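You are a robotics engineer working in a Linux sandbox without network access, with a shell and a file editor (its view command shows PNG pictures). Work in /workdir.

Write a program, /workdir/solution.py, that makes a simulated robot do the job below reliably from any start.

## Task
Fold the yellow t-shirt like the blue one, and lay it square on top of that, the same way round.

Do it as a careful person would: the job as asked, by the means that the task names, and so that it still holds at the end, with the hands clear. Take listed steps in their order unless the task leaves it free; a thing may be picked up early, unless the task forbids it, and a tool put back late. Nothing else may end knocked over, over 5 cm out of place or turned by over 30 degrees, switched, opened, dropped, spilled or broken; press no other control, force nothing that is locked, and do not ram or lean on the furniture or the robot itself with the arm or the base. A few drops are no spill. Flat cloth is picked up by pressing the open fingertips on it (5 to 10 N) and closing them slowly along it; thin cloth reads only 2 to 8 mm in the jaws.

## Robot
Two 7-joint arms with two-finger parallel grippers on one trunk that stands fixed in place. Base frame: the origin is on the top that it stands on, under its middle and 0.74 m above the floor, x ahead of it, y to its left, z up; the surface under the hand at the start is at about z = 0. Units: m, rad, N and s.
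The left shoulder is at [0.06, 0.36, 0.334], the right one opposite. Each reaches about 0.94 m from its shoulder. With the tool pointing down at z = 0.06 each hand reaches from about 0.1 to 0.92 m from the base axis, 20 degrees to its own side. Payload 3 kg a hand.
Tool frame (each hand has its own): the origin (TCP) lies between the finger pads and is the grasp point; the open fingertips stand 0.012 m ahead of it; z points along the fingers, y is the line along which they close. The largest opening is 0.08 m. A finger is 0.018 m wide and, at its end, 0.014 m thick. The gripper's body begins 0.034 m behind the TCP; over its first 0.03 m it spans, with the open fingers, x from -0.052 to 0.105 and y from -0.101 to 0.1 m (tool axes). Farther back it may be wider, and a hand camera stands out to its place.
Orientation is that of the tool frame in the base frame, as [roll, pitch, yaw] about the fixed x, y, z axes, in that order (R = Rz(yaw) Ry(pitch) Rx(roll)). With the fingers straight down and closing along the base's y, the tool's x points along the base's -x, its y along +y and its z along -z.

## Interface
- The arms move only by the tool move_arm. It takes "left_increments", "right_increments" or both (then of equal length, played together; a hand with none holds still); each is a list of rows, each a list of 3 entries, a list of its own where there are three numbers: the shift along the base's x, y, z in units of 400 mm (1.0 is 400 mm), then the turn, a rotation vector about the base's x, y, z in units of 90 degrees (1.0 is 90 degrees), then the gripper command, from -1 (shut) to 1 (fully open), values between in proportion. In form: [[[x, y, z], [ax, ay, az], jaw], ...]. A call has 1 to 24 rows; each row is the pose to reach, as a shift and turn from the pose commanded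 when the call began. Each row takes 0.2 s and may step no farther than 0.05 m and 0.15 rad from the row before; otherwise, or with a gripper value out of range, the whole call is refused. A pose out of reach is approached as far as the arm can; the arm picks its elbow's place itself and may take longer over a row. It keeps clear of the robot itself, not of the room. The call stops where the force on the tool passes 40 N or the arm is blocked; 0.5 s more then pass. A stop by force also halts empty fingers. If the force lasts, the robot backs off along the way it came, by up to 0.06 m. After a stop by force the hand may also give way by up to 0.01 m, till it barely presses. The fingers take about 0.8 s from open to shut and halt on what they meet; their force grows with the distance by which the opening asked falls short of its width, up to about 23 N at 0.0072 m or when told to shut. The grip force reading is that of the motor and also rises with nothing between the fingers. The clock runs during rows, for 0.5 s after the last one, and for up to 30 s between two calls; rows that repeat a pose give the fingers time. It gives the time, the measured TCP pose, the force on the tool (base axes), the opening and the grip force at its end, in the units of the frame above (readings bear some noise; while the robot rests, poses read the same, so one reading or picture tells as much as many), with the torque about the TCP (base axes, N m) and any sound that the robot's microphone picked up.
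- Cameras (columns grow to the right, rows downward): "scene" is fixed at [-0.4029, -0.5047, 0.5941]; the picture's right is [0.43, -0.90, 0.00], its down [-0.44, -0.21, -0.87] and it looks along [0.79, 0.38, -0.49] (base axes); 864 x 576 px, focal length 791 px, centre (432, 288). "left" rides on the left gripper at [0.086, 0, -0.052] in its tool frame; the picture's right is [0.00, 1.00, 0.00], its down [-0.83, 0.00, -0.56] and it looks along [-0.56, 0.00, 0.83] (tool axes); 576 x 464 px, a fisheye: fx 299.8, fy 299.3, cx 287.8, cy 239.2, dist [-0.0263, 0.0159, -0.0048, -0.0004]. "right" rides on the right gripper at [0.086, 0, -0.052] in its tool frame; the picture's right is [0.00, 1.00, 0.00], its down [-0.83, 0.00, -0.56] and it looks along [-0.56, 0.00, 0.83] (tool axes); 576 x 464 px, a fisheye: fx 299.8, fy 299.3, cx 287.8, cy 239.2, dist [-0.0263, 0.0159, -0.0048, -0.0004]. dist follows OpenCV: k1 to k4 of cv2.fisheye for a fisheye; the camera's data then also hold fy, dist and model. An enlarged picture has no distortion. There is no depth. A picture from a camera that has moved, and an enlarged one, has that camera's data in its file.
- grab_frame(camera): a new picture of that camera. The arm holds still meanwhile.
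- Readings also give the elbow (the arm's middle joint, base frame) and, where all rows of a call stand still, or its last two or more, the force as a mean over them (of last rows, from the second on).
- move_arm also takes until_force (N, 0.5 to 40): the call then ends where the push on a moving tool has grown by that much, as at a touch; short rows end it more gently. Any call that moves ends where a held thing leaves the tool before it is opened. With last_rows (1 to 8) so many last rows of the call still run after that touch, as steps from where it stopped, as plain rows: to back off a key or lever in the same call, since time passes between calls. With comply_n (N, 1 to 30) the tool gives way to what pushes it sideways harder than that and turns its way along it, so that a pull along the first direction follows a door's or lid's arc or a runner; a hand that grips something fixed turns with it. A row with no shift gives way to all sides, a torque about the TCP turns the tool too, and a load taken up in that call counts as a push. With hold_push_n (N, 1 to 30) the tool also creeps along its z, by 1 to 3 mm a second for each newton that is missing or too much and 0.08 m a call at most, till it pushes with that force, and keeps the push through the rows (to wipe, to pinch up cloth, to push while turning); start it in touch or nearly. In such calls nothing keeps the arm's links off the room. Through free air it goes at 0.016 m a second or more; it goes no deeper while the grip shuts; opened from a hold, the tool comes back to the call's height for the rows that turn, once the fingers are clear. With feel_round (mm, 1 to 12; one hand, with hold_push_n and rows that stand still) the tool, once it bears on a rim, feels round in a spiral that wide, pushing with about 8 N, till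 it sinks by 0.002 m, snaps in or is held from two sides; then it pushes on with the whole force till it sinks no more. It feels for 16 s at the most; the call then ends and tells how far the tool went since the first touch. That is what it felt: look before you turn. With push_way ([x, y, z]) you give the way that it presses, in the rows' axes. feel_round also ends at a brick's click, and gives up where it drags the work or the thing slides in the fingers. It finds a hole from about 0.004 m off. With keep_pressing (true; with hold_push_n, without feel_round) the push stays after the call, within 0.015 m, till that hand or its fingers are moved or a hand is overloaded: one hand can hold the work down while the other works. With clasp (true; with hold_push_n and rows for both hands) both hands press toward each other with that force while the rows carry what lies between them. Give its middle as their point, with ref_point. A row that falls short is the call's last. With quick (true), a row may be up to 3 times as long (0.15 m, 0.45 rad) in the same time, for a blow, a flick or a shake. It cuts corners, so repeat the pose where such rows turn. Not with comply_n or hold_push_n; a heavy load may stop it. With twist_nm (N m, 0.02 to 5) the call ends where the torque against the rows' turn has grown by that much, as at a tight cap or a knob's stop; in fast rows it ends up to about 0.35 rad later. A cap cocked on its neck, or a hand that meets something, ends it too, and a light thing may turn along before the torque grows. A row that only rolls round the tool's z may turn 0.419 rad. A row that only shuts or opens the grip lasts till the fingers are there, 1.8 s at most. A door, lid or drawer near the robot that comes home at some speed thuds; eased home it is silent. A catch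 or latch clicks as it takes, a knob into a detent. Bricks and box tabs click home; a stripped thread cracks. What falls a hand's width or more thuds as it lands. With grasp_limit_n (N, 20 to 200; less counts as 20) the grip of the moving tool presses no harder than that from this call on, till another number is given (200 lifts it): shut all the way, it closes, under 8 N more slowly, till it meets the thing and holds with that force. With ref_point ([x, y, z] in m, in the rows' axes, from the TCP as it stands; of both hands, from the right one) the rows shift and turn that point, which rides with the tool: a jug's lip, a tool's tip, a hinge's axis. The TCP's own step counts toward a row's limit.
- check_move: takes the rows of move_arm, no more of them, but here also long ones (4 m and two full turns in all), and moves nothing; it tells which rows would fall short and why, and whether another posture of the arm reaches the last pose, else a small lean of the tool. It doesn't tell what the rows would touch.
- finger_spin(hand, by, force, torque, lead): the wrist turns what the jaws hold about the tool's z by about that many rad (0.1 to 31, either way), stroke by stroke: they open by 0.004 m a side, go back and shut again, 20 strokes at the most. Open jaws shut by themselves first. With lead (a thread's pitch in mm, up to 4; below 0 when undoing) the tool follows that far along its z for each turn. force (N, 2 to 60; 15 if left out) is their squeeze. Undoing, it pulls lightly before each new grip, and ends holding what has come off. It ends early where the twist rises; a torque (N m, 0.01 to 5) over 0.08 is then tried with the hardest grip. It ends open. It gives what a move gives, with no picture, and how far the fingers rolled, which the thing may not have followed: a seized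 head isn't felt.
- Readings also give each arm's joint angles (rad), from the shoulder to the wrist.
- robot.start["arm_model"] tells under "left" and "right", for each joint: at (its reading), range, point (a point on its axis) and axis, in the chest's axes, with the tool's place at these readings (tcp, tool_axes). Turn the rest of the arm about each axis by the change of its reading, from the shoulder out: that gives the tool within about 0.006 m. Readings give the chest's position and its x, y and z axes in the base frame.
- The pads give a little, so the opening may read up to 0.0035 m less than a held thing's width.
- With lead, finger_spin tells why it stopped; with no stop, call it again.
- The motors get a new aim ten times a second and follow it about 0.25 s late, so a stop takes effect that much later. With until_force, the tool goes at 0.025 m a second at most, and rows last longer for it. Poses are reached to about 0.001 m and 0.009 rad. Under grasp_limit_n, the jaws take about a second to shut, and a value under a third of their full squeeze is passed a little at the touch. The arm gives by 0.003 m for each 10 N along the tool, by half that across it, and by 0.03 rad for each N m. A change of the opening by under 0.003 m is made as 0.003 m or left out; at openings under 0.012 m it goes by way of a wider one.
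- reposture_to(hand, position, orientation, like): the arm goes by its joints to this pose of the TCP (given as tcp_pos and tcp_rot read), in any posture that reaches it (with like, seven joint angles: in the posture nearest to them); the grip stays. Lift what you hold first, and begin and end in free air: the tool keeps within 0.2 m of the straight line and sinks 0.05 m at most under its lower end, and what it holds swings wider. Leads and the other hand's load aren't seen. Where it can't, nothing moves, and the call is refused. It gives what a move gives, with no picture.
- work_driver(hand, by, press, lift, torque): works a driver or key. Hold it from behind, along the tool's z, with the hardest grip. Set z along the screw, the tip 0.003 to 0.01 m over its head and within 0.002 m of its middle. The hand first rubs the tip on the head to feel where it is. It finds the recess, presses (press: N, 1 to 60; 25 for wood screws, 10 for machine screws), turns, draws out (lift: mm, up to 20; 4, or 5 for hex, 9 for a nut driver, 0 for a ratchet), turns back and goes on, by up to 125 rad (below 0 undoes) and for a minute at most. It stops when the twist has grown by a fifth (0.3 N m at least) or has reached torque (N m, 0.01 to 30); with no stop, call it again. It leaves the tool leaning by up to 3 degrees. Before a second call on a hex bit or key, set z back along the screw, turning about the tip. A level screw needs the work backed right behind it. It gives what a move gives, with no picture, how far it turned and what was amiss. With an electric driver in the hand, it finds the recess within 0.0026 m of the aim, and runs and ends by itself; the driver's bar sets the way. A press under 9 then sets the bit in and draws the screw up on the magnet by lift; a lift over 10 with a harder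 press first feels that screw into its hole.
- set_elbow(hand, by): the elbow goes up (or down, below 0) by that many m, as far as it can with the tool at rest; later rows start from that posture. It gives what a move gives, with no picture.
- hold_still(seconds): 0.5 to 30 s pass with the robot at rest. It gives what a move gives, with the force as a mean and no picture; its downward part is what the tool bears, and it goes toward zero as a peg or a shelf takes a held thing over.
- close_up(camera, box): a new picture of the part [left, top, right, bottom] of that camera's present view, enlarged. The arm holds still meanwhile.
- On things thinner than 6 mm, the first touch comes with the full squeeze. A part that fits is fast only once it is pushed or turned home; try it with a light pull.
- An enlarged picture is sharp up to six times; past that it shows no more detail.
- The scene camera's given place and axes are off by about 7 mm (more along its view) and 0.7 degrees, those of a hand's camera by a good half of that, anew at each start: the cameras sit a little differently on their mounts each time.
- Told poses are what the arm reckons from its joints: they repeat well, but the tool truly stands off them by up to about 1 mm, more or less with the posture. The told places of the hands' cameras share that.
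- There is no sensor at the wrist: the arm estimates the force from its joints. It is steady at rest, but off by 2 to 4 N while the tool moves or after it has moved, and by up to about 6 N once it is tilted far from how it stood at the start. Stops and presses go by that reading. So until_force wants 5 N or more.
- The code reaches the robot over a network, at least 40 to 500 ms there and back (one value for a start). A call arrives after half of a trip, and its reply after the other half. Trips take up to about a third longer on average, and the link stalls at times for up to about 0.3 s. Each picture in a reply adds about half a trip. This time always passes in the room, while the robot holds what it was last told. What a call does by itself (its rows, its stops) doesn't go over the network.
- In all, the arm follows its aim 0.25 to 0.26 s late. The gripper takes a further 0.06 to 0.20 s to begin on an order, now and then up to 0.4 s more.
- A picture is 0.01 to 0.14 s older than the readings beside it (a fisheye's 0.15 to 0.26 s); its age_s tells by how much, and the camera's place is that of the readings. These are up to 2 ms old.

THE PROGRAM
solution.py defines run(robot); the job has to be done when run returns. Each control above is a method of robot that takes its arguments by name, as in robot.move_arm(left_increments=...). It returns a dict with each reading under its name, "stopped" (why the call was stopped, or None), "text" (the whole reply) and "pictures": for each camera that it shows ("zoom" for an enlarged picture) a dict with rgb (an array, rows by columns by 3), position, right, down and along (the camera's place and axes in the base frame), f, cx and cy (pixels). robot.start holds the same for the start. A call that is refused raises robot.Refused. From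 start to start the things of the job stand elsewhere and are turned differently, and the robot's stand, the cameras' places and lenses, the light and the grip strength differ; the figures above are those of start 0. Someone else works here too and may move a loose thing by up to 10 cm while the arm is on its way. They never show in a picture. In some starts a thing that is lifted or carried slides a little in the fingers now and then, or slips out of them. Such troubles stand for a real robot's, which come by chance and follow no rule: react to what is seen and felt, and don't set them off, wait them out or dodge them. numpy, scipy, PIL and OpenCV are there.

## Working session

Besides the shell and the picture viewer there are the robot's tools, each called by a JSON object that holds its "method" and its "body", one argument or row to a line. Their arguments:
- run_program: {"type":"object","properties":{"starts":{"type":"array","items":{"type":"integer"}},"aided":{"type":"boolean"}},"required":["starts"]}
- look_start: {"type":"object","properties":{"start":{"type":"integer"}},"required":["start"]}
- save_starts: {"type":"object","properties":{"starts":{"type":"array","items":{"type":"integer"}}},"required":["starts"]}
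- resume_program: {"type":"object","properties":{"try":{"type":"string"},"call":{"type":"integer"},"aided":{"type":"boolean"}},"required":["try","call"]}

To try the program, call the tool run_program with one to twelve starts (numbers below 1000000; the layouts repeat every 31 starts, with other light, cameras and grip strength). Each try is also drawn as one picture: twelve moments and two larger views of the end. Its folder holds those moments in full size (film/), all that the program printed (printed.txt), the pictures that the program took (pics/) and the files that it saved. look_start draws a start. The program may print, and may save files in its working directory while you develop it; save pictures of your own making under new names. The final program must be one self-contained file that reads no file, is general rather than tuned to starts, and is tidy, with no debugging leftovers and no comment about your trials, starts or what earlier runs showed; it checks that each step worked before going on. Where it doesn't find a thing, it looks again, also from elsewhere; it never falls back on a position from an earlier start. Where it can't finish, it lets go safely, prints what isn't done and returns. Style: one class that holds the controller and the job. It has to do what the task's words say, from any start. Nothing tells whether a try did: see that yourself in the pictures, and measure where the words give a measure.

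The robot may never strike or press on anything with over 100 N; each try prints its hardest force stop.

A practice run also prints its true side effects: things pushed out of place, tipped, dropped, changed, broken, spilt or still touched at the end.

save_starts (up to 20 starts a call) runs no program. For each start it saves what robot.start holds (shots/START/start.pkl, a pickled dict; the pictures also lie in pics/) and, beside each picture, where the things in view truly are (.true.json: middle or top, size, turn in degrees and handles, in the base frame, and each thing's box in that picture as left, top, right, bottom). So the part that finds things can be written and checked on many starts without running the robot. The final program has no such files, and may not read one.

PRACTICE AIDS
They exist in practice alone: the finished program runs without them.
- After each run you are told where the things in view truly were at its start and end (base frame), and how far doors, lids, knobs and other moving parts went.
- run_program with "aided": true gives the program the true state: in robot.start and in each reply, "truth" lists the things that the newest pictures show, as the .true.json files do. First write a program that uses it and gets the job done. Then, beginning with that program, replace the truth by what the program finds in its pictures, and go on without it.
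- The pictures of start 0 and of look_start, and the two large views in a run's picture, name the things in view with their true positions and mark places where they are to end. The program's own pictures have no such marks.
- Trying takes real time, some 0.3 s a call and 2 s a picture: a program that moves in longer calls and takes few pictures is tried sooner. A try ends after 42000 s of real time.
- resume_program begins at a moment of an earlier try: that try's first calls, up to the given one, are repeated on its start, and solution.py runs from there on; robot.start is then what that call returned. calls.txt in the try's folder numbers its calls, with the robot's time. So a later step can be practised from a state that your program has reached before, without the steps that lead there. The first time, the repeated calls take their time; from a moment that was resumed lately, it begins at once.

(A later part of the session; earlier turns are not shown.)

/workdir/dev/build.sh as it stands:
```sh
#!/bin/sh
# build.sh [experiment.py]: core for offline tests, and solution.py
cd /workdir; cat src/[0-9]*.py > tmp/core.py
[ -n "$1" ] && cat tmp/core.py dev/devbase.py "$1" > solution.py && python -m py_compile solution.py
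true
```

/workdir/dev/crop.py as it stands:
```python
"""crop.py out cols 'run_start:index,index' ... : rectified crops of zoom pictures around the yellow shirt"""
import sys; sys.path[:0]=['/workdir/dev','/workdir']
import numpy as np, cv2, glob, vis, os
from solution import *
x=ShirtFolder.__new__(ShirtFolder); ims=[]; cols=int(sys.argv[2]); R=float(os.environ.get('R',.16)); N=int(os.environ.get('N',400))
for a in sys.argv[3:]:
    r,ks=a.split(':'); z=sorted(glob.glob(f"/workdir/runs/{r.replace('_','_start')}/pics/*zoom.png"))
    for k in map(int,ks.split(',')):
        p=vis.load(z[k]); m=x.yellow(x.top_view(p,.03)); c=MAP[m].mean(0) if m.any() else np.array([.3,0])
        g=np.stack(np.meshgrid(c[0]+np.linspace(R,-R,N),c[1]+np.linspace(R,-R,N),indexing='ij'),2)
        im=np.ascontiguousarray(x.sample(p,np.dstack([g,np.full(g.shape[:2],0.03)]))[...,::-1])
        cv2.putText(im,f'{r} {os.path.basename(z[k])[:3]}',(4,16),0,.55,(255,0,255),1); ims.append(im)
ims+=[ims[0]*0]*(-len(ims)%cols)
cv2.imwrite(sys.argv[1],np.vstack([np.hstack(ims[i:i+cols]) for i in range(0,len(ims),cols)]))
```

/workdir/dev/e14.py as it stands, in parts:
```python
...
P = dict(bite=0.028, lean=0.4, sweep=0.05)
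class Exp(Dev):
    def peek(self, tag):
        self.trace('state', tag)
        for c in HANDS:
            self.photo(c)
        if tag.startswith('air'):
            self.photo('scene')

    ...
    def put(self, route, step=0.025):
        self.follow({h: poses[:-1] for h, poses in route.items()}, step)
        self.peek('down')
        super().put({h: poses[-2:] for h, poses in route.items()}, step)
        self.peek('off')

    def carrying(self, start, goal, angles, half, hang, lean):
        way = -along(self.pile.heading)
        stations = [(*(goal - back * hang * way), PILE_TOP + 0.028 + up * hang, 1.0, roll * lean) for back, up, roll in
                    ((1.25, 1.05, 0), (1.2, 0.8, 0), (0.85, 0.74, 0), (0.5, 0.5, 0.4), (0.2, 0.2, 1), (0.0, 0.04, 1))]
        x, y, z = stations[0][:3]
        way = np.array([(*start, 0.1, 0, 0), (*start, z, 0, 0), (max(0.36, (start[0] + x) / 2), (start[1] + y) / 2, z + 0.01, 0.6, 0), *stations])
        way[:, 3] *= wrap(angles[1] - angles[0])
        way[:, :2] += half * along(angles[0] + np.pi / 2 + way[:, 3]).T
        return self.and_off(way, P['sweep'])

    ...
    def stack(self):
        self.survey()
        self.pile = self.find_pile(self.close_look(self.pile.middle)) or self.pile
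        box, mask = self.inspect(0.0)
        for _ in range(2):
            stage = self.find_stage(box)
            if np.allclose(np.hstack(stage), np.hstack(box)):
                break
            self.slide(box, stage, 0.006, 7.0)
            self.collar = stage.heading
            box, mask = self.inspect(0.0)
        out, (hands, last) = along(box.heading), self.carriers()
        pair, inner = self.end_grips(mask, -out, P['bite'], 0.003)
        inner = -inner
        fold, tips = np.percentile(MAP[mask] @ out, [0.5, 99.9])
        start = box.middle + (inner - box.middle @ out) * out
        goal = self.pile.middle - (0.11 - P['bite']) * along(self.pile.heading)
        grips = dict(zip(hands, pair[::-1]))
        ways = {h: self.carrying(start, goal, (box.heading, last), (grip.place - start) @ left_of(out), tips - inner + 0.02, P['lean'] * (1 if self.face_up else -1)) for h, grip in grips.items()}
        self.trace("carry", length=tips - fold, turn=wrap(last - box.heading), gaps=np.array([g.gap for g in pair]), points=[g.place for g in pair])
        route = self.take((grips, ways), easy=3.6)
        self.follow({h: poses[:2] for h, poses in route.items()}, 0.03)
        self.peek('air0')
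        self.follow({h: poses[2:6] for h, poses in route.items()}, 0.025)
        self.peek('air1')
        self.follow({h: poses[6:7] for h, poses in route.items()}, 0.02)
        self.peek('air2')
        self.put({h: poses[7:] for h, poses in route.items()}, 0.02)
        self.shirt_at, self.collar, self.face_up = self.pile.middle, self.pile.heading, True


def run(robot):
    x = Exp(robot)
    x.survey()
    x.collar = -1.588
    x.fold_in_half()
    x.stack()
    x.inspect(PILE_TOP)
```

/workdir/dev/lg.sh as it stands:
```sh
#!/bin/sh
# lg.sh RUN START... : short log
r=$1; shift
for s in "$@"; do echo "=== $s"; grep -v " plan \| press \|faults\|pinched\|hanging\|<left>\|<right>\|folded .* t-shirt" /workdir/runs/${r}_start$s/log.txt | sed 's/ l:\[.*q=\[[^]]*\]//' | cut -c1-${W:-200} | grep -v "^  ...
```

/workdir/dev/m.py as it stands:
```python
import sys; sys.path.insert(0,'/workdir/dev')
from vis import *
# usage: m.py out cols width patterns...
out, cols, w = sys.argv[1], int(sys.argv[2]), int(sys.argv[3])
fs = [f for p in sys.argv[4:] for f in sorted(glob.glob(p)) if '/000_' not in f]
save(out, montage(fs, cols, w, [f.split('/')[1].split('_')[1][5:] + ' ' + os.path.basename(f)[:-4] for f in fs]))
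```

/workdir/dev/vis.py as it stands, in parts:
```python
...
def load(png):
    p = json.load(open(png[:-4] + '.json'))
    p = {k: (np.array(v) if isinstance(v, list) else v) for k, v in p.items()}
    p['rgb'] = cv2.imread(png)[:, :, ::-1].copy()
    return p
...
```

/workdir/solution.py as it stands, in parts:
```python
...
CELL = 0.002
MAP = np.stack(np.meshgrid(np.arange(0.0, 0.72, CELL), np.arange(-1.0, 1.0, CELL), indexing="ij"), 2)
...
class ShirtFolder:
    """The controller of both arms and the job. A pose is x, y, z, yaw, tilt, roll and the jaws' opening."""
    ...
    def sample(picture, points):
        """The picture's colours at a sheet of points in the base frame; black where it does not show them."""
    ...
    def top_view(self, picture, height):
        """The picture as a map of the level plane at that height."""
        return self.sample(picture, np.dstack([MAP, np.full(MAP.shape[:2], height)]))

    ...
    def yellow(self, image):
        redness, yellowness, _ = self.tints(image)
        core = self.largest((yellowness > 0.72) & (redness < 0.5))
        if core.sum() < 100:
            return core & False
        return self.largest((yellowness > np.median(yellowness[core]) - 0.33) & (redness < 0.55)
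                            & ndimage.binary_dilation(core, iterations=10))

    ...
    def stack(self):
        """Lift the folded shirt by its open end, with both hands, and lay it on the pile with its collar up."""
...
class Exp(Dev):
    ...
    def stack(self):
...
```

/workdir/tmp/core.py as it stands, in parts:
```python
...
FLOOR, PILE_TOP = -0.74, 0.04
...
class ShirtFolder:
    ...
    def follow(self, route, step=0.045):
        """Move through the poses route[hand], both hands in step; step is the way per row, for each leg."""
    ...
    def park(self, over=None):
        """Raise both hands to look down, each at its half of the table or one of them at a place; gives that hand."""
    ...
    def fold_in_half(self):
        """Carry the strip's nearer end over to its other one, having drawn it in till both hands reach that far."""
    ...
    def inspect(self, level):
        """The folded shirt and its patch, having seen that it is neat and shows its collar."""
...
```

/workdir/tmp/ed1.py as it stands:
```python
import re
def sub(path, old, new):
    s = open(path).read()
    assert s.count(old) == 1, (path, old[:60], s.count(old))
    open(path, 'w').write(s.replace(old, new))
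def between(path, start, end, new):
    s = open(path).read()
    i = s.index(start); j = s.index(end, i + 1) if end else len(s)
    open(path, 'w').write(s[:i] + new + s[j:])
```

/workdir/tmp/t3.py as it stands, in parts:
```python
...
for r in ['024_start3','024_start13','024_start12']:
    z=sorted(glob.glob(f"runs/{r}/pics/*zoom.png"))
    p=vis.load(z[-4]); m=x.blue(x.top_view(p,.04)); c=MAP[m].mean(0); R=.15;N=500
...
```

View /workdir/tmp/a.png

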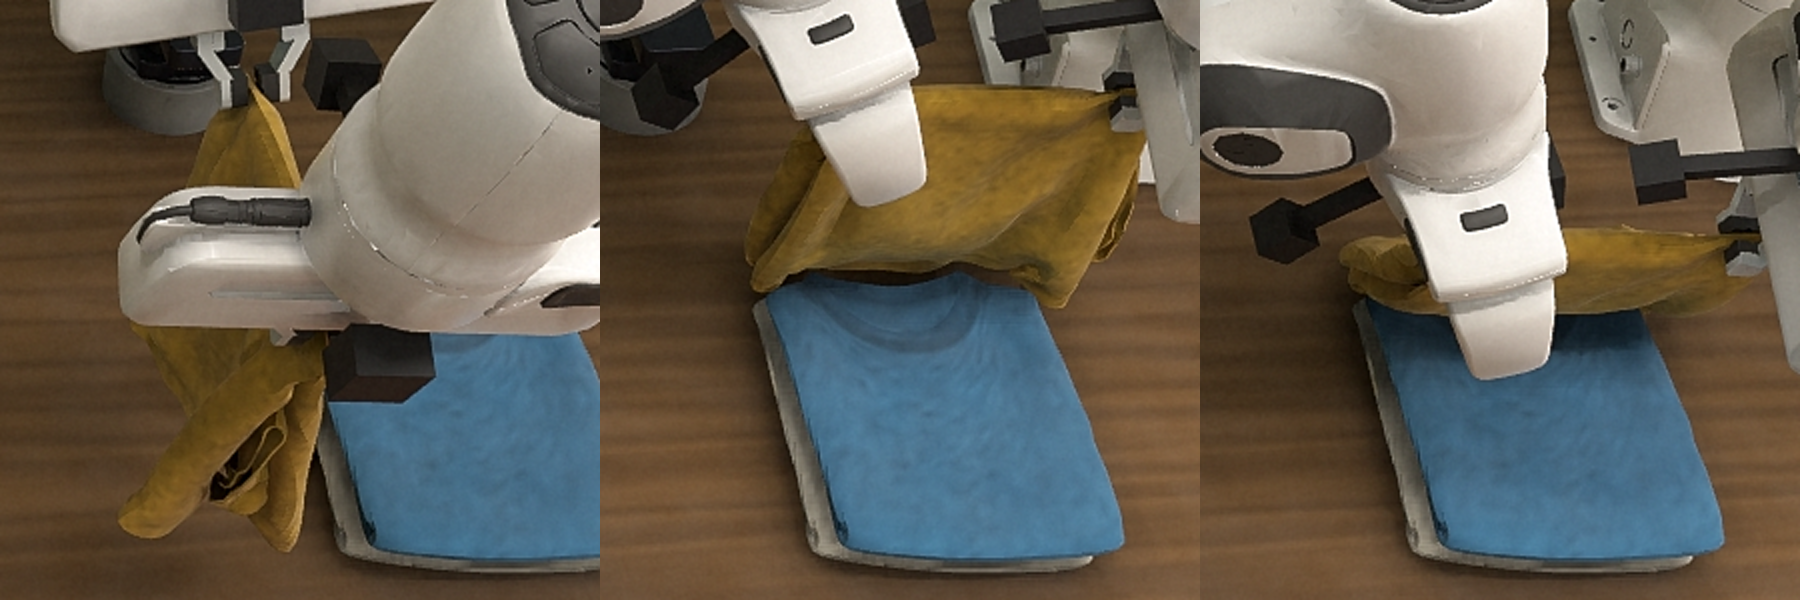

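View /workdir/tmp/b.png

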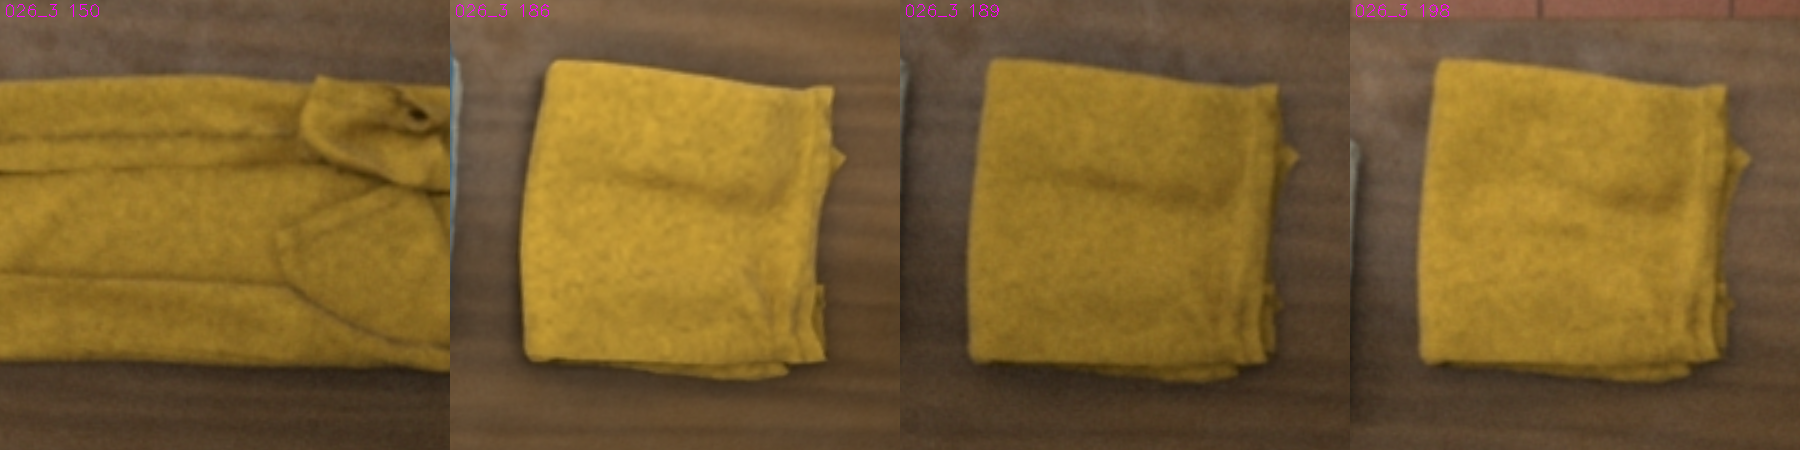

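View /workdir/runs/026_start3/film.png

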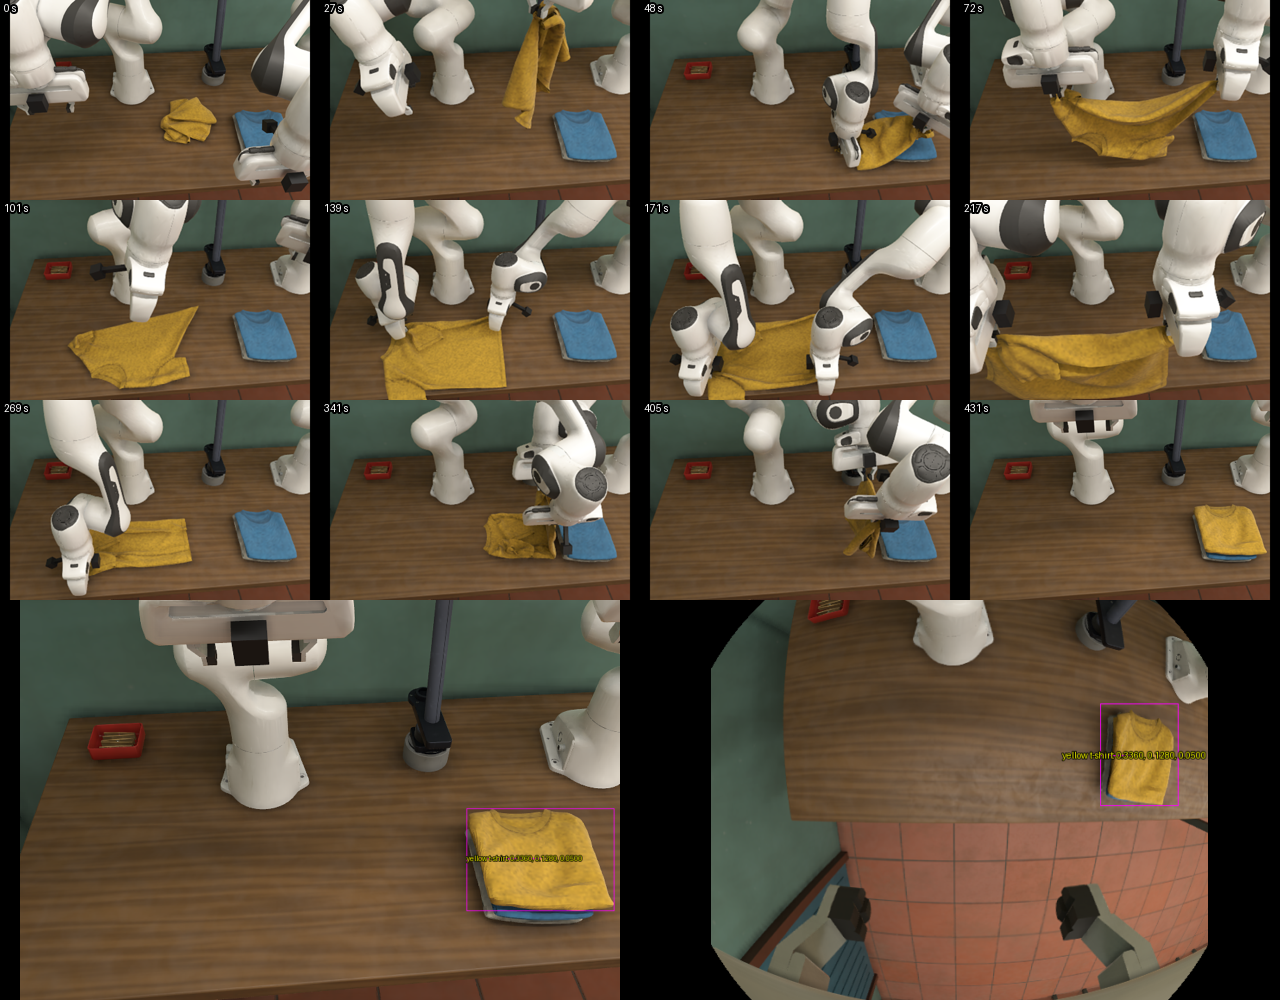

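```bash
cd /workdir; grep "<left>" runs/026_start3/log.txt | tail -2 | cut -c150-400; grep -n "385\.\|386\." runs/026_start3/calls.txt
python - <<'E'
import sys; sys.path.insert(0,'/workdir/tmp')
from ed1 import *
F='/workdir/dev/e14.py'
between(F,'        stations = [','        x, y, z =','''        stations = [(*(goal - back * way), z + (hang - 0.204) * (z - 0.07) / 0.18, 1.0, roll * lean) for back, z, roll in
                    ((0.22, 0.285, 0), (0.215, 0.25, 0), (0.145, 0.225, 0), (0.07, 0.165, 0.4), (0.02, 0.1, 1), (0.0, 0.074, 1))]
''')
sub(F,"(0.11 - P['bite'])","(0.122 - P['bite'])")
between(F,"        self.follow({h: poses[:2] for h, poses in route.items()}, 0.03)","        self.put({h: poses[7:]",'''        for a, b, step in ((0, 2, 0.03), (2, 4, 0.025), (4, 6, 0.02), (6, 7, 0.02)):
            self.follow({h: poses[a:b] for h, poses in route.items()}, step)
            self.peek('air')
''')
sub(F,"    x.fold_in_half()\n","    x.face_up = False\n    x.collar = -1.651\n")
sub(F,"        for _ in range(2):\n            stage","        for _ in range(0):\n            stage")
sub(F,"    x.inspect(PILE_TOP)","    x.inspect(PILE_TOP)\n    x.park()\n    x.peek('air')")
E
dev/build.sh dev/e14.py
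```

```text
2] open 0.31 top 0.084 rect [[0.43, 0.214], [0.245, 0.225], [0.228, 0.026], [0.418, 0.014]] 
] open 0.32 top 0.073 rect [[0.443, 0.211], [0.245, 0.225], [0.228, 0.026], [0.415, 0.009]] 
159:159 385.9 s reposture_to
160:160 386.1 s grab_frame
161:161 386.4 s close_up
```

{"method": "resume_program", "body": {
  "try": "026_start3",
  "call": 161,
  "aided": true
}}

```text
start 3: the program ran to its end; ended at 452 s after 49 calls; force stops 0; side effects: none; picture: runs/027_start3/film.png
truly, at the start (base frame, m): yellow t-shirt middle [0.235, -0.148, 0.022], its own corners (two of the hem, then the upper outer ends) [[0.278, -0.113, 0.003], [0.232, -0.155, 0.002], [0.188, -0.097, 0.001], [0.306, -0.249, 0.002]], the middle of its top edge [0.199, -0.194, 0.002], 22% lying open; folded blue t-shirt middle [0.332, 0.112, 0.031], turned 86.0 degrees; folded white t-shirt middle [0.323, 0.113, 0.01], turned 83.0 degrees
truly, at the end (base frame, m): yellow t-shirt middle [0.345, 0.124, 0.052], its own corners (two of the hem, then the upper outer ends) [[0.246, 0.048, 0.044], [0.285, 0.214, 0.011], [0.302, 0.239, 0.021], [0.316, 0.132, 0.047]], the middle of its top edge [0.227, 0.131, 0.043], 33% lying open
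```

```bash
cd /workdir; W=250 dev/lg.sh 027 3 | grep -v scene; grep "<left>\| state air" runs/027_start3/log.txt | sed 's/ F\[[^]]*\]//g; s/ q=\[[^]]*\]//g; s/cross [-0-9.]* //' | cut -c1-260;  p=runs/027_start3/pics; python dev/m.py tmp/a.png 4 440 "$p/*_right.png" "$p/*scene.png" $(ls $p/*left.png | tail -1);  N=450 R=.15 python dev/crop.py tmp/b.png 2 026_3:-1 027_3:-1
```

```text
=== 3
 389.4     4 survey table=[ 0.512 -0.826  0.57 ] walls=[-0.213  1.    -0.846  0.59 ] pile=[0.337 0.115 3.063 0.204 0.171] shirt=[ 0.365 -0.13 ]
 389.4     6 survey table=[ 0.512 -0.826  0.57 ] walls=[-0.213  1.    -0.846  0.59 ] pile=[0.337 0.115 3.067 0.204 0.171] shirt=[ 0.365 -0.13 ]
 396.7    11 packet box=[ 0.365 -0.133 -1.656  0.206  0.204] front=0.25 offset=[0.008 0.006] over=0.01 fill=1.012
 396.7    11 carry length=0.212 turn=1.596 gaps=[0.036 0.04 ]
 414.1    74 state pinch
 417.3   111 state air
 423.0   165 state air
 426.2   194 state air
 428.7   220 state air
 431.7   253 state down
 439.8   321 state off
 448.4   328 packet box=[0.336 0.119 3.059 0.223 0.213] front=0.868 offset=[-0.011 -0.004] over=0.009 fill=1.001
 451.4   329 state air
 389.4     2 <left> [[0.312, -0.236, 0.013], [0.414, -0.24, 0.01], [0.429, -0.187, 0.018], [0.391, -0.162, 0.005]] neck [0.362, -0.239, 0.002] open 0.29 top 0.036 rect  
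 414.1    77 <left> [[0.311, -0.234, 0.012], [0.417, -0.236, 0.01], [0.431, -0.184, 0.02], [0.392, -0.161, 0.005]] neck [0.363, -0.237, 0.002] open 0.27 top 0.035 rect  
 417.3   111 state air l:[ 0.453 -0.07   0.278 -0.093  0.276 -0.011] w=0.0071 r:[ 0.29  -0.059  0.277 -0.105 -0.513  0.012] w=0.0067
 417.3   113 <left> [[0.318, -0.087, 0.076], [0.444, -0.093, 0.083], [0.453, -0.081, 0.121], [0.398, -0.054, 0.144]] neck [0.377, -0.055, 0.064] open 0.09 top 0.288 rect [[0.464, -0.039], [0.281, -0.032], [0.294, -0.113], [0.448, -0.128]] 
 423.0   165 state air l:[0.216 0.204 0.28  1.447 0.101 0.358] w=0.0065 r:[ 0.206  0.041  0.28   1.531 -0.443  0.037] w=0.006
 423.0   167 <left> [[0.232, 0.057, 0.076], [0.246, 0.215, 0.084], [0.23, 0.233, 0.123], [0.205, 0.144, 0.141]] neck [0.195, 0.135, 0.067] open 0.11 top 0.288 rect [[0.251, 0.033], [0.266, 0.218], [0.176, 0.225], [0.174, 0.031]] 
 426.2   194 state air l:[0.291 0.2   0.221 1.507 0.153 0.245] w=0.0065 r:[ 0.281  0.036  0.222  1.542 -0.397  0.135] w=0.0055
 426.2   197 <left> [[0.236, 0.054, 0.043], [0.282, 0.222, 0.026], [0.28, 0.236, 0.064], [0.272, 0.136, 0.082]] neck [0.214, 0.129, 0.021] open 0.14 top 0.23 rect [[0.28, 0.019], [0.291, 0.241], [0.219, 0.221], [0.219, 0.027]] 
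 428.7   220 state air l:[0.366 0.196 0.163 1.499 0.18  0.213] w=0.0065 r:[ 0.356  0.031  0.163  1.578 -0.306  0.221] w=0.0055
 428.7   223 <left> [[0.238, 0.053, 0.043], [0.288, 0.213, 0.01], [0.298, 0.239, 0.027], [0.312, 0.129, 0.047]] neck [0.211, 0.13, 0.023] open 0.24 top 0.168 rect [[0.373, 0.214], [0.213, 0.213], [0.223, 0.027], [0.355, 0.013]] 
 431.7   256 <left> [[0.246, 0.048, 0.044], [0.285, 0.214, 0.012], [0.303, 0.24, 0.022], [0.316, 0.132, 0.047]] neck [0.227, 0.132, 0.043] open 0.31 top 0.083 rect [[0.438, 0.214], [0.243, 0.213], [0.235, 0.024], [0.424, 0.01]] 
 439.8   322 <left> [[0.246, 0.048, 0.044], [0.285, 0.214, 0.011], [0.302, 0.239, 0.021], [0.316, 0.132, 0.047]] neck [0.227, 0.131, 0.043] open 0.33 top 0.076 rect [[0.45, 0.208], [0.242, 0.213], [0.234, 0.024], [0.423, 0.01]] 
 451.4   329 state air l:[ 0.38   0.34   0.52  -0.002  0.344 -0.002] w=0.0794 r:[ 0.38  -0.34   0.52   0.004  0.346 -0.009] w=0.08
```

View /workdir/tmp/a.png

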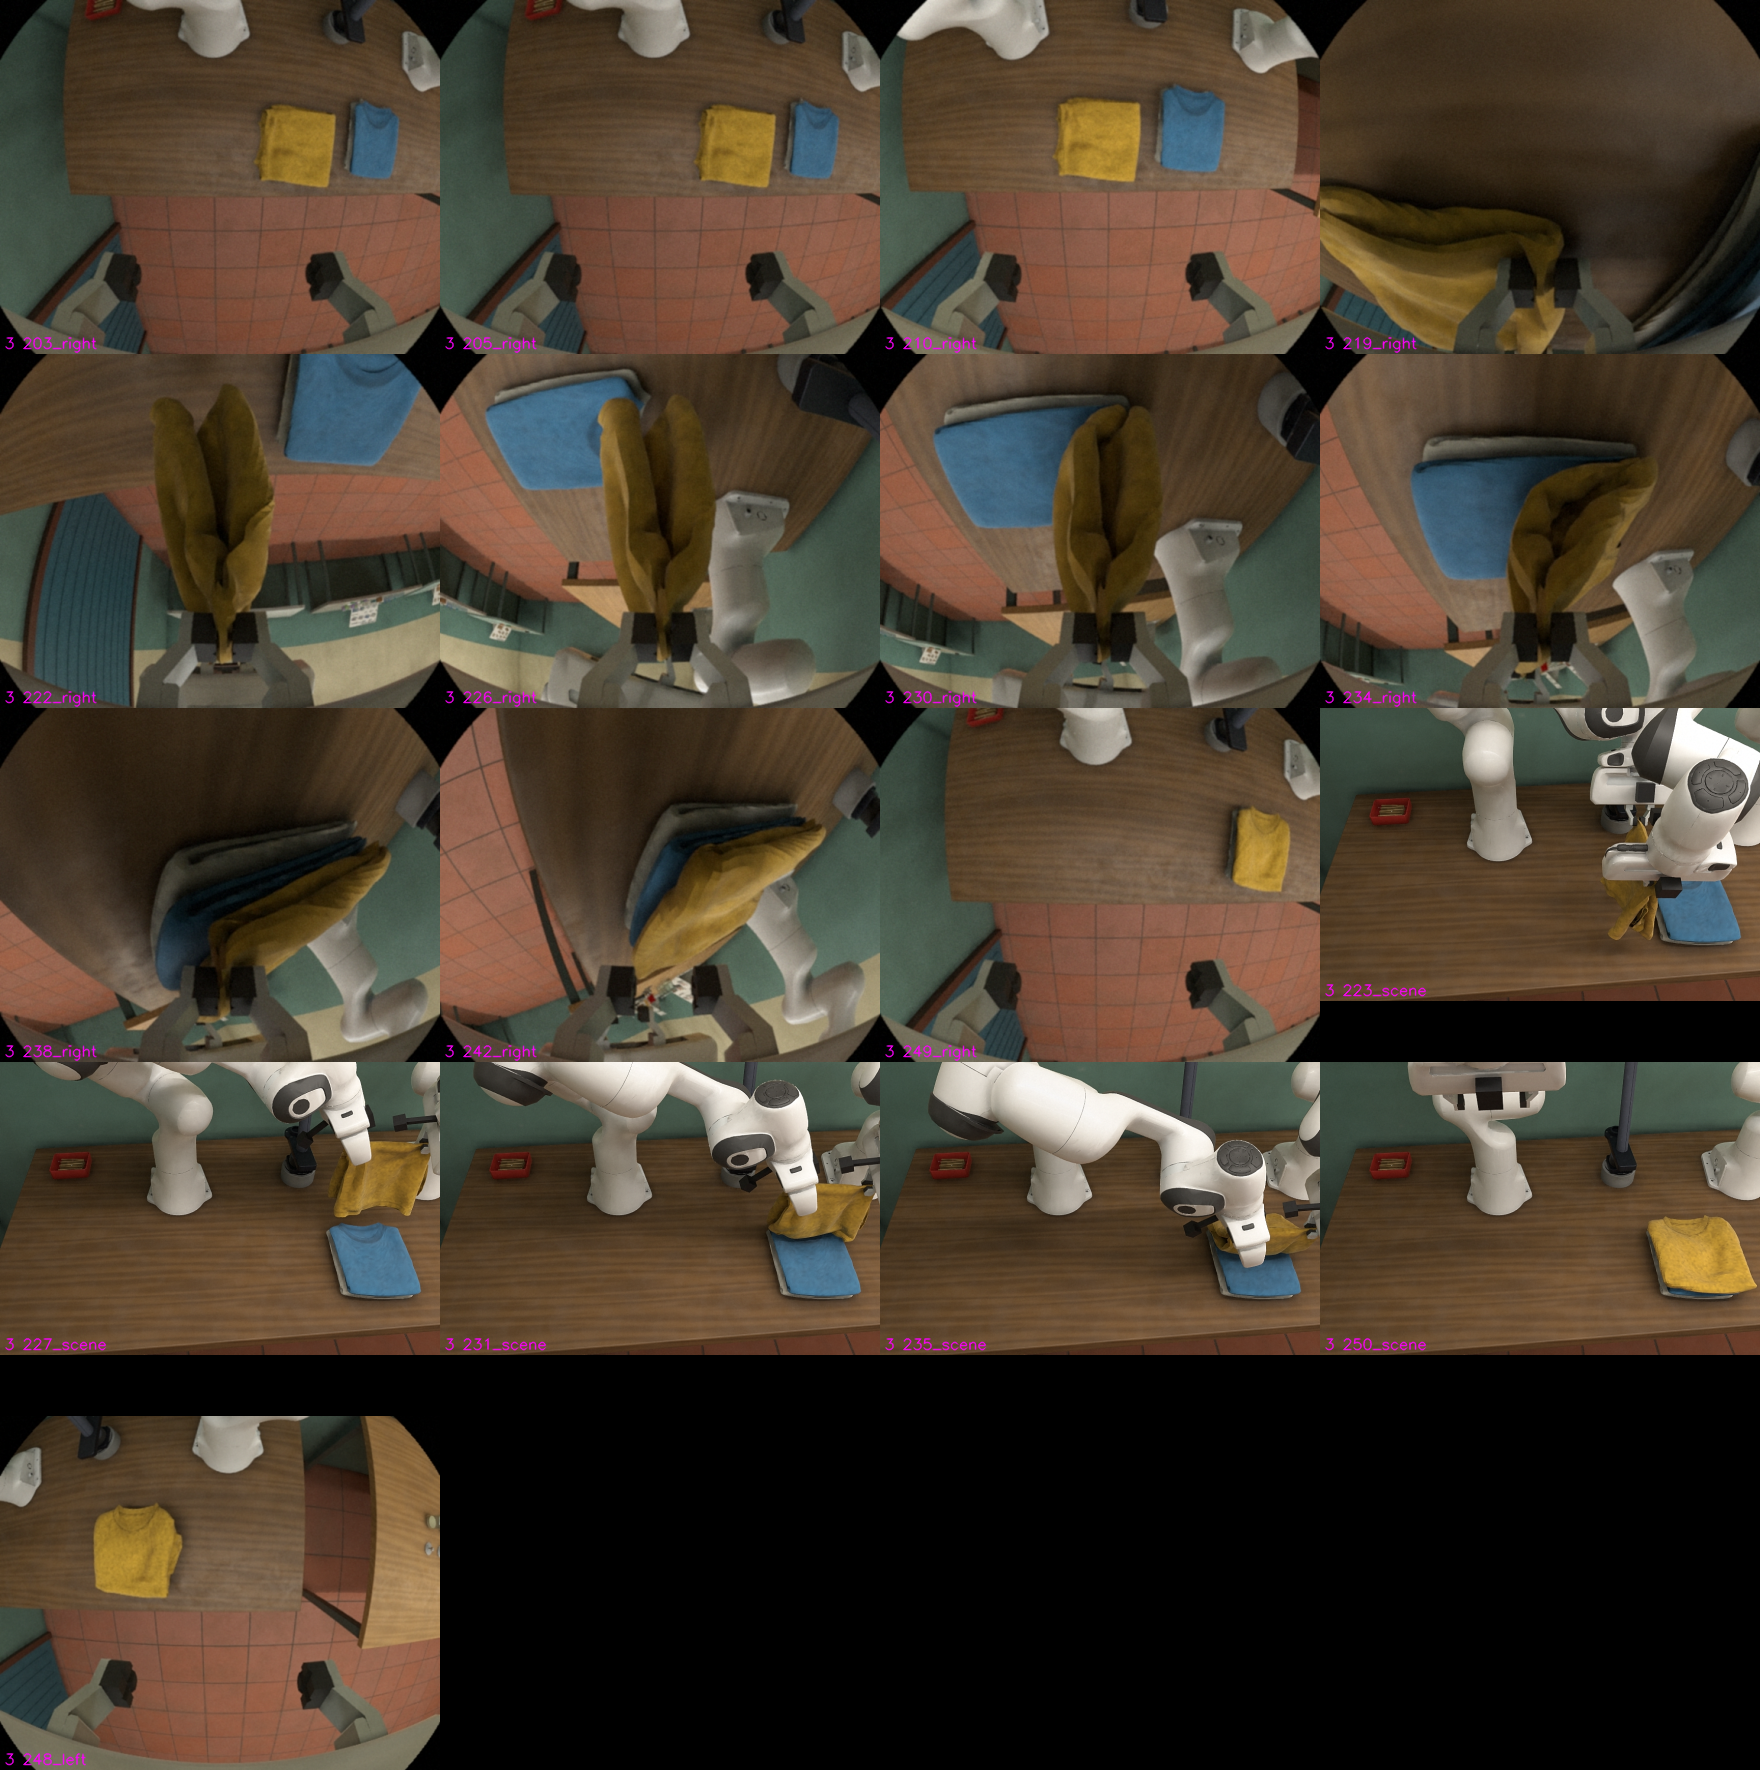

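View /workdir/tmp/b.png

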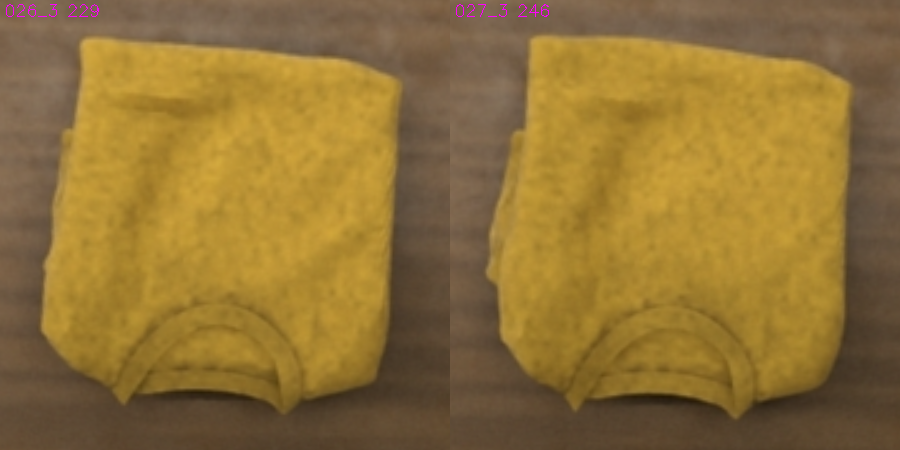

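```bash
cd /workdir; cat > tmp/t4.py <<'E'
import sys; sys.path[:0]=['/workdir/dev','/workdir']
import numpy as np, cv2, glob, vis, os
from solution import *
x=ShirtFolder.__new__(ShirtFolder); ims=[]
for r in sys.argv[1:]:
    r=r.replace('_','_start')
    z=sorted(glob.glob(f"runs/{r}/pics/*zoom.png")); got=[]
    for f in z:
        p=vis.load(f); m=x.yellow(x.top_view(p,.006))
        if m.sum()<1000: continue
        s=cv2.minAreaRect(MAP[m].astype(np.float32))[1]
        if max(s)>.38 and m.sum()*CELL**2<.089 and min(s)<.26 and m.sum()*CELL**2/s[0]/s[1]>.72: got.append((f,p,m))
    for f,p,m in got[:1]:
        c=MAP[m].mean(0)
        g=np.stack(np.meshgrid(c[0]+np.linspace(.14,-.14,330),c[1]+np.linspace(.245,-.245,580),indexing='ij'),2)
        im=np.ascontiguousarray(x.sample(p,np.dstack([g,np.full(g.shape[:2],0.01)]))[...,::-1])
        cv2.putText(im,f'{r} {os.path.basename(f)[:3]}',(4,16),0,.55,(255,0,255),1); ims.append(im)
ims+=[ims[0]*0]*(-len(ims)%3)
cv2.imwrite('tmp/a.png',np.vstack([np.hstack(ims[i:i+3]) for i in range(0,len(ims),3)]))
E
python tmp/t4.py 024_3 024_5 024_9 024_24 024_13 024_12 025_8 025_29 025_25 025_19 025_5 025_11
```

```text
(no output)
```

View /workdir/tmp/a.png

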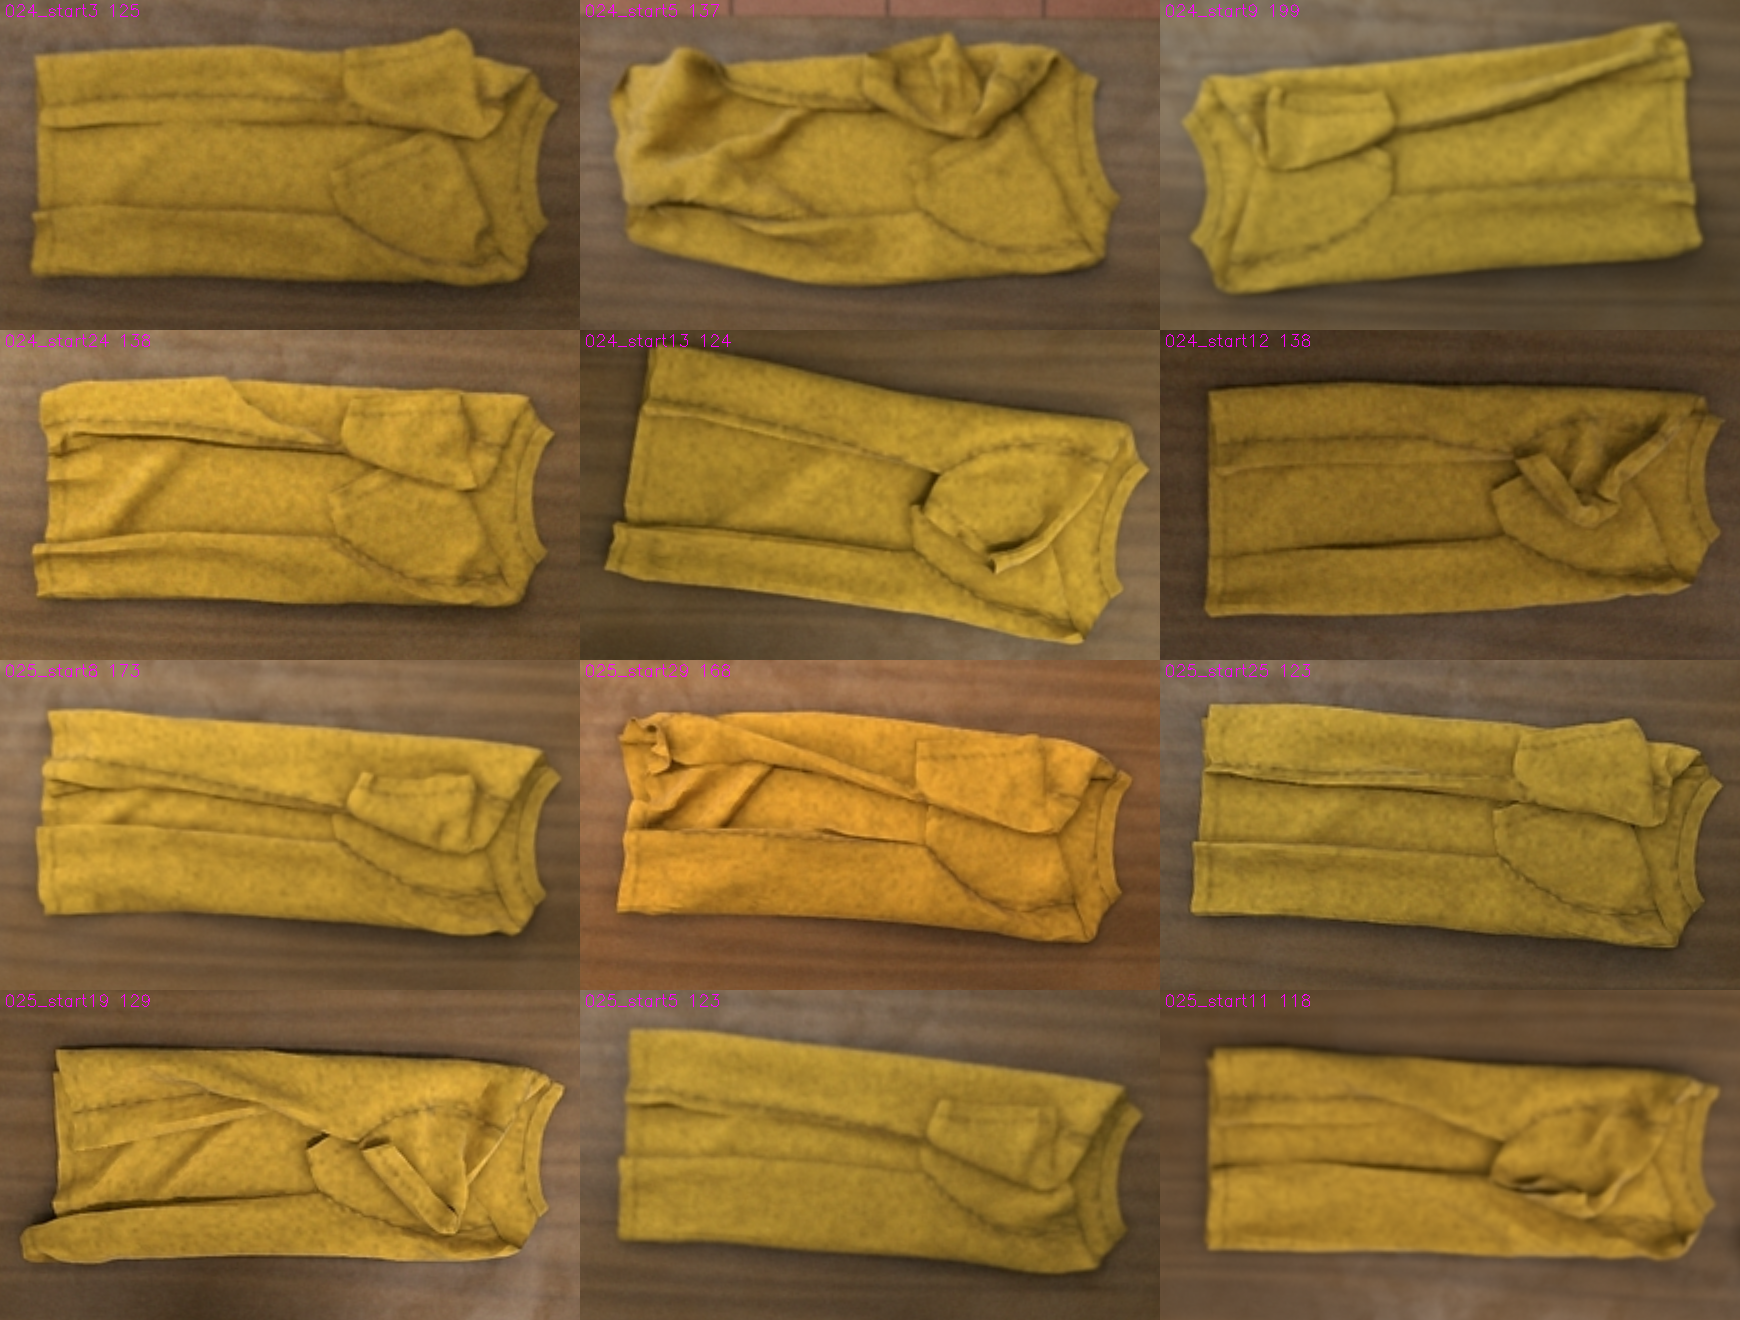

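```bash
cd /workdir; for r in 024_start3 024_start9 024_start24 024_start13 024_start12 025_start5 025_start11 025_start8 025_start25 025_start19 025_start29; do echo "== $r $(grep -m1 -o 'table=[^]]*' runs/$r/log.txt)"; grep -v " plan \| press \|faults\|folded .* t-shirt" runs/$r/log.txt | grep -B2 -m1 " fold$" | head -2 | sed 's/cross [-0-9.]* //; s/ open .*//' | cut -c14-200;  grep -m3 "state length\| pinched" runs/$r/log.txt | sed 's/.*pinched.* w=\([0-9.]*\) .* w=\([0-9.]*\) .*/first l=\1 r=\2/; s/.*length/length/' | tr '\n' ' '; grep -o "length=[0-9.]*" runs/$r/log.txt | tr '\n' ' '; echo; done; python dev/m.py tmp/a.png 3 560 'runs/024_start3/v*fold.png' 'runs/025_start5/v*fold.png' 'runs/025_start25/v*fold.png' 'runs/025_start8/v*fold.png' 'runs/025_start11/v*fold.png' 'runs/024_start12/v*fold.png'
```

```text
== 024_start3 table=[ 0.512 -0.828  0.57 
<right> [[0.264, -0.165, 0.008], [0.46, -0.164, 0.002], [0.532, -0.498, -0.045], [0.348, -0.506, 0.01]] neck [0.323, -0.584, 0.002]
lie shape=[0.098 0.111 0.157 0.131 0.428 0.442 0.002 0.557] error=0.003 front=0.294
first l=0.0072 r=0.08 first l=0.0072 r=0.004 first l=0.0041 r=0.0038 length=0.374 length=0.5 length=0.224 
== 024_start9 table=[ 0.506 -0.73   0.672
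<right> [[0.474, -0.52, 0.01], [0.293, -0.532, 0.019], [0.342, -0.181, 0.015], [0.535, -0.186, -0.023]] neck [0.3, -0.119, 0.002]
lie shape=[0.093 0.106 0.152 0.127 0.419 0.435 0.04  0.803] error=0.003 front=0.172
first l=0.0065 r=0.0799 first l=0.0062 r=0.0038 first l=0.0046 r=0.0038 length=0.378 length=0.5 length=0.432 length=0.5 length=0.5 length=0.5 
== 024_start24 table=[ 0.516 -0.732  0.674
<right> [[0.261, -0.16, 0.008], [0.463, -0.169, 0.002], [0.529, -0.486, -0.029], [0.35, -0.501, 0.012]] neck [0.314, -0.577, 0.002]
lie shape=[0.096 0.107 0.153 0.137 0.423 0.435 0.035 0.778] error=0.004 front=0.369
first l=0.0055 r=0.08 first l=0.0055 r=0.005 first l=0.0037 r=0.005 length=0.42 length=0.492 length=0.5 
== 024_start13 table=[ 0.664 -0.718  0.674
<left> [[0.331, 0.452, 0.006], [0.53, 0.419, 0.002], [0.553, 0.1, 0.001], [0.359, 0.11, 0.01]] neck [0.329, 0.032, 0.002]
lie shape=[0.099 0.118 0.151 0.142 0.432 0.436 0.002 0.99 ] error=0.004 front=0.24
first l=0.08 r=0.0074 first l=0.0051 r=0.007 first l=0.0051 r=0.0066 length=0.366 length=0.5 length=0.208 
== 024_start12 table=[ 0.66  -0.924  0.484
<left> [[0.295, 0.115, 0.008], [0.504, 0.112, 0.002], [0.57, -0.195, 0.002], [0.407, -0.219, 0.009]] neck [0.383, -0.306, 0.002]
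lie shape=[ 0.097  0.133  0.149  0.136  0.432  0.441 -0.059  0.87 ] error=0.003 front=0.335
first l=0.0051 r=0.08 first l=0.0043 r=0.0047 first l=0.0051 r=0.0047 length=0.328 length=0.5 length=0.224 
== 025_start5 table=[ 0.51  -0.728  0.678
<right> [[0.31, -0.162, 0.008], [0.477, -0.174, 0.002], [0.53, -0.513, -0.029], [0.36, -0.516, 0.007]] neck [0.303, -0.584, 0.002]
lie shape=[0.089 0.11  0.152 0.125 0.426 0.439 0.055 0.738] error=0.002 front=0.247
first l=0.0052 r=0.08 first l=0.005 r=0.0046 first l=0.0043 r=0.0046 length=0.416 length=0.5 length=0.222 
== 025_start11 table=[ 0.652 -0.91   0.488
<left> [[0.329, 0.129, 0.008], [0.486, 0.123, 0.002], [0.562, -0.181, 0.001], [0.404, -0.216, 0.011]] neck [0.363, -0.292, 0.003]
lie shape=[ 0.09   0.101  0.157  0.144  0.435  0.437 -0.099  0.813] error=0.003 front=0.315
first l=0.0077 r=0.0801 first l=0.007 r=0.0049 first l=0.0038 r=0.0049 length=0.294 length=0.5 length=0.228 
== 025_start8 table=[ 0.51  -0.832  0.576
<right> [[0.309, -0.161, 0.006], [0.467, -0.175, 0.002], [0.534, -0.512, -0.028], [0.365, -0.507, 0.011]] neck [0.304, -0.583, 0.002]
lie shape=[0.086 0.102 0.151 0.129 0.431 0.441 0.037 0.769] error=0.003 front=0.319
first l=0.0067 r=0.08 first l=0.0063 r=0.0044 first l=0.0051 r=0.0042 length=0.386 length=0.5 length=0.5 length=0.5 length=0.5 length=0.215 
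== 025_start25 table=[ 0.466 -0.874  0.528
<right> [[0.269, -0.188, 0.006], [0.449, -0.201, 0.002], [0.476, -0.544, -0.055], [0.326, -0.538, 0.007]] neck [0.276, -0.609, 0.002]
lie shape=[0.089 0.117 0.155 0.132 0.426 0.445 0.126 0.402] error=0.002 front=0.377
first l=0.0063 r=0.08 first l=0.0062 r=0.0043 first l=0.0046 r=0.0042 length=0.412 length=0.496 length=0.228 
== 025_start19 table=[ 0.606 -0.564  0.828
<left> [[0.223, 0.555, 0.014], [0.454, 0.535, 0.002], [0.528, 0.216, 0.005], [0.347, 0.237, 0.012]] neck [0.314, 0.132, 0.002]
lie shape=[0.089 0.146 0.143 0.114 0.415 0.433 0.019 0.957] error=0.004 front=0.315
first l=0.0801 r=0.0049 first l=0.0046 r=0.0049 first l=0.0038 r=0.0053 length=0.36 length=0.456 length=0.492 length=0.5 length=0.218 length=0.23 length=0.229 
== 025_start29 table=[ 0.51  -0.822  0.57 
<right> [[0.307, -0.17, 0.005], [0.451, -0.192, 0.022], [0.533, -0.495, -0.036], [0.365, -0.519, 0.007]] neck [0.32, -0.586, 0.002]
lie shape=[ 0.088  0.09   0.16   0.135  0.425  0.429 -0.023  0.622] error=0.003 front=0.324
first l=0.0087 r=0.0802 first l=0.0084 r=0.0049 first l=0.0042 r=0.0046 length=0.37 length=0.5 length=0.412 length=0.5 length=0.5 length=0.5 length=0.224 length=0.214 length=0.213 
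```

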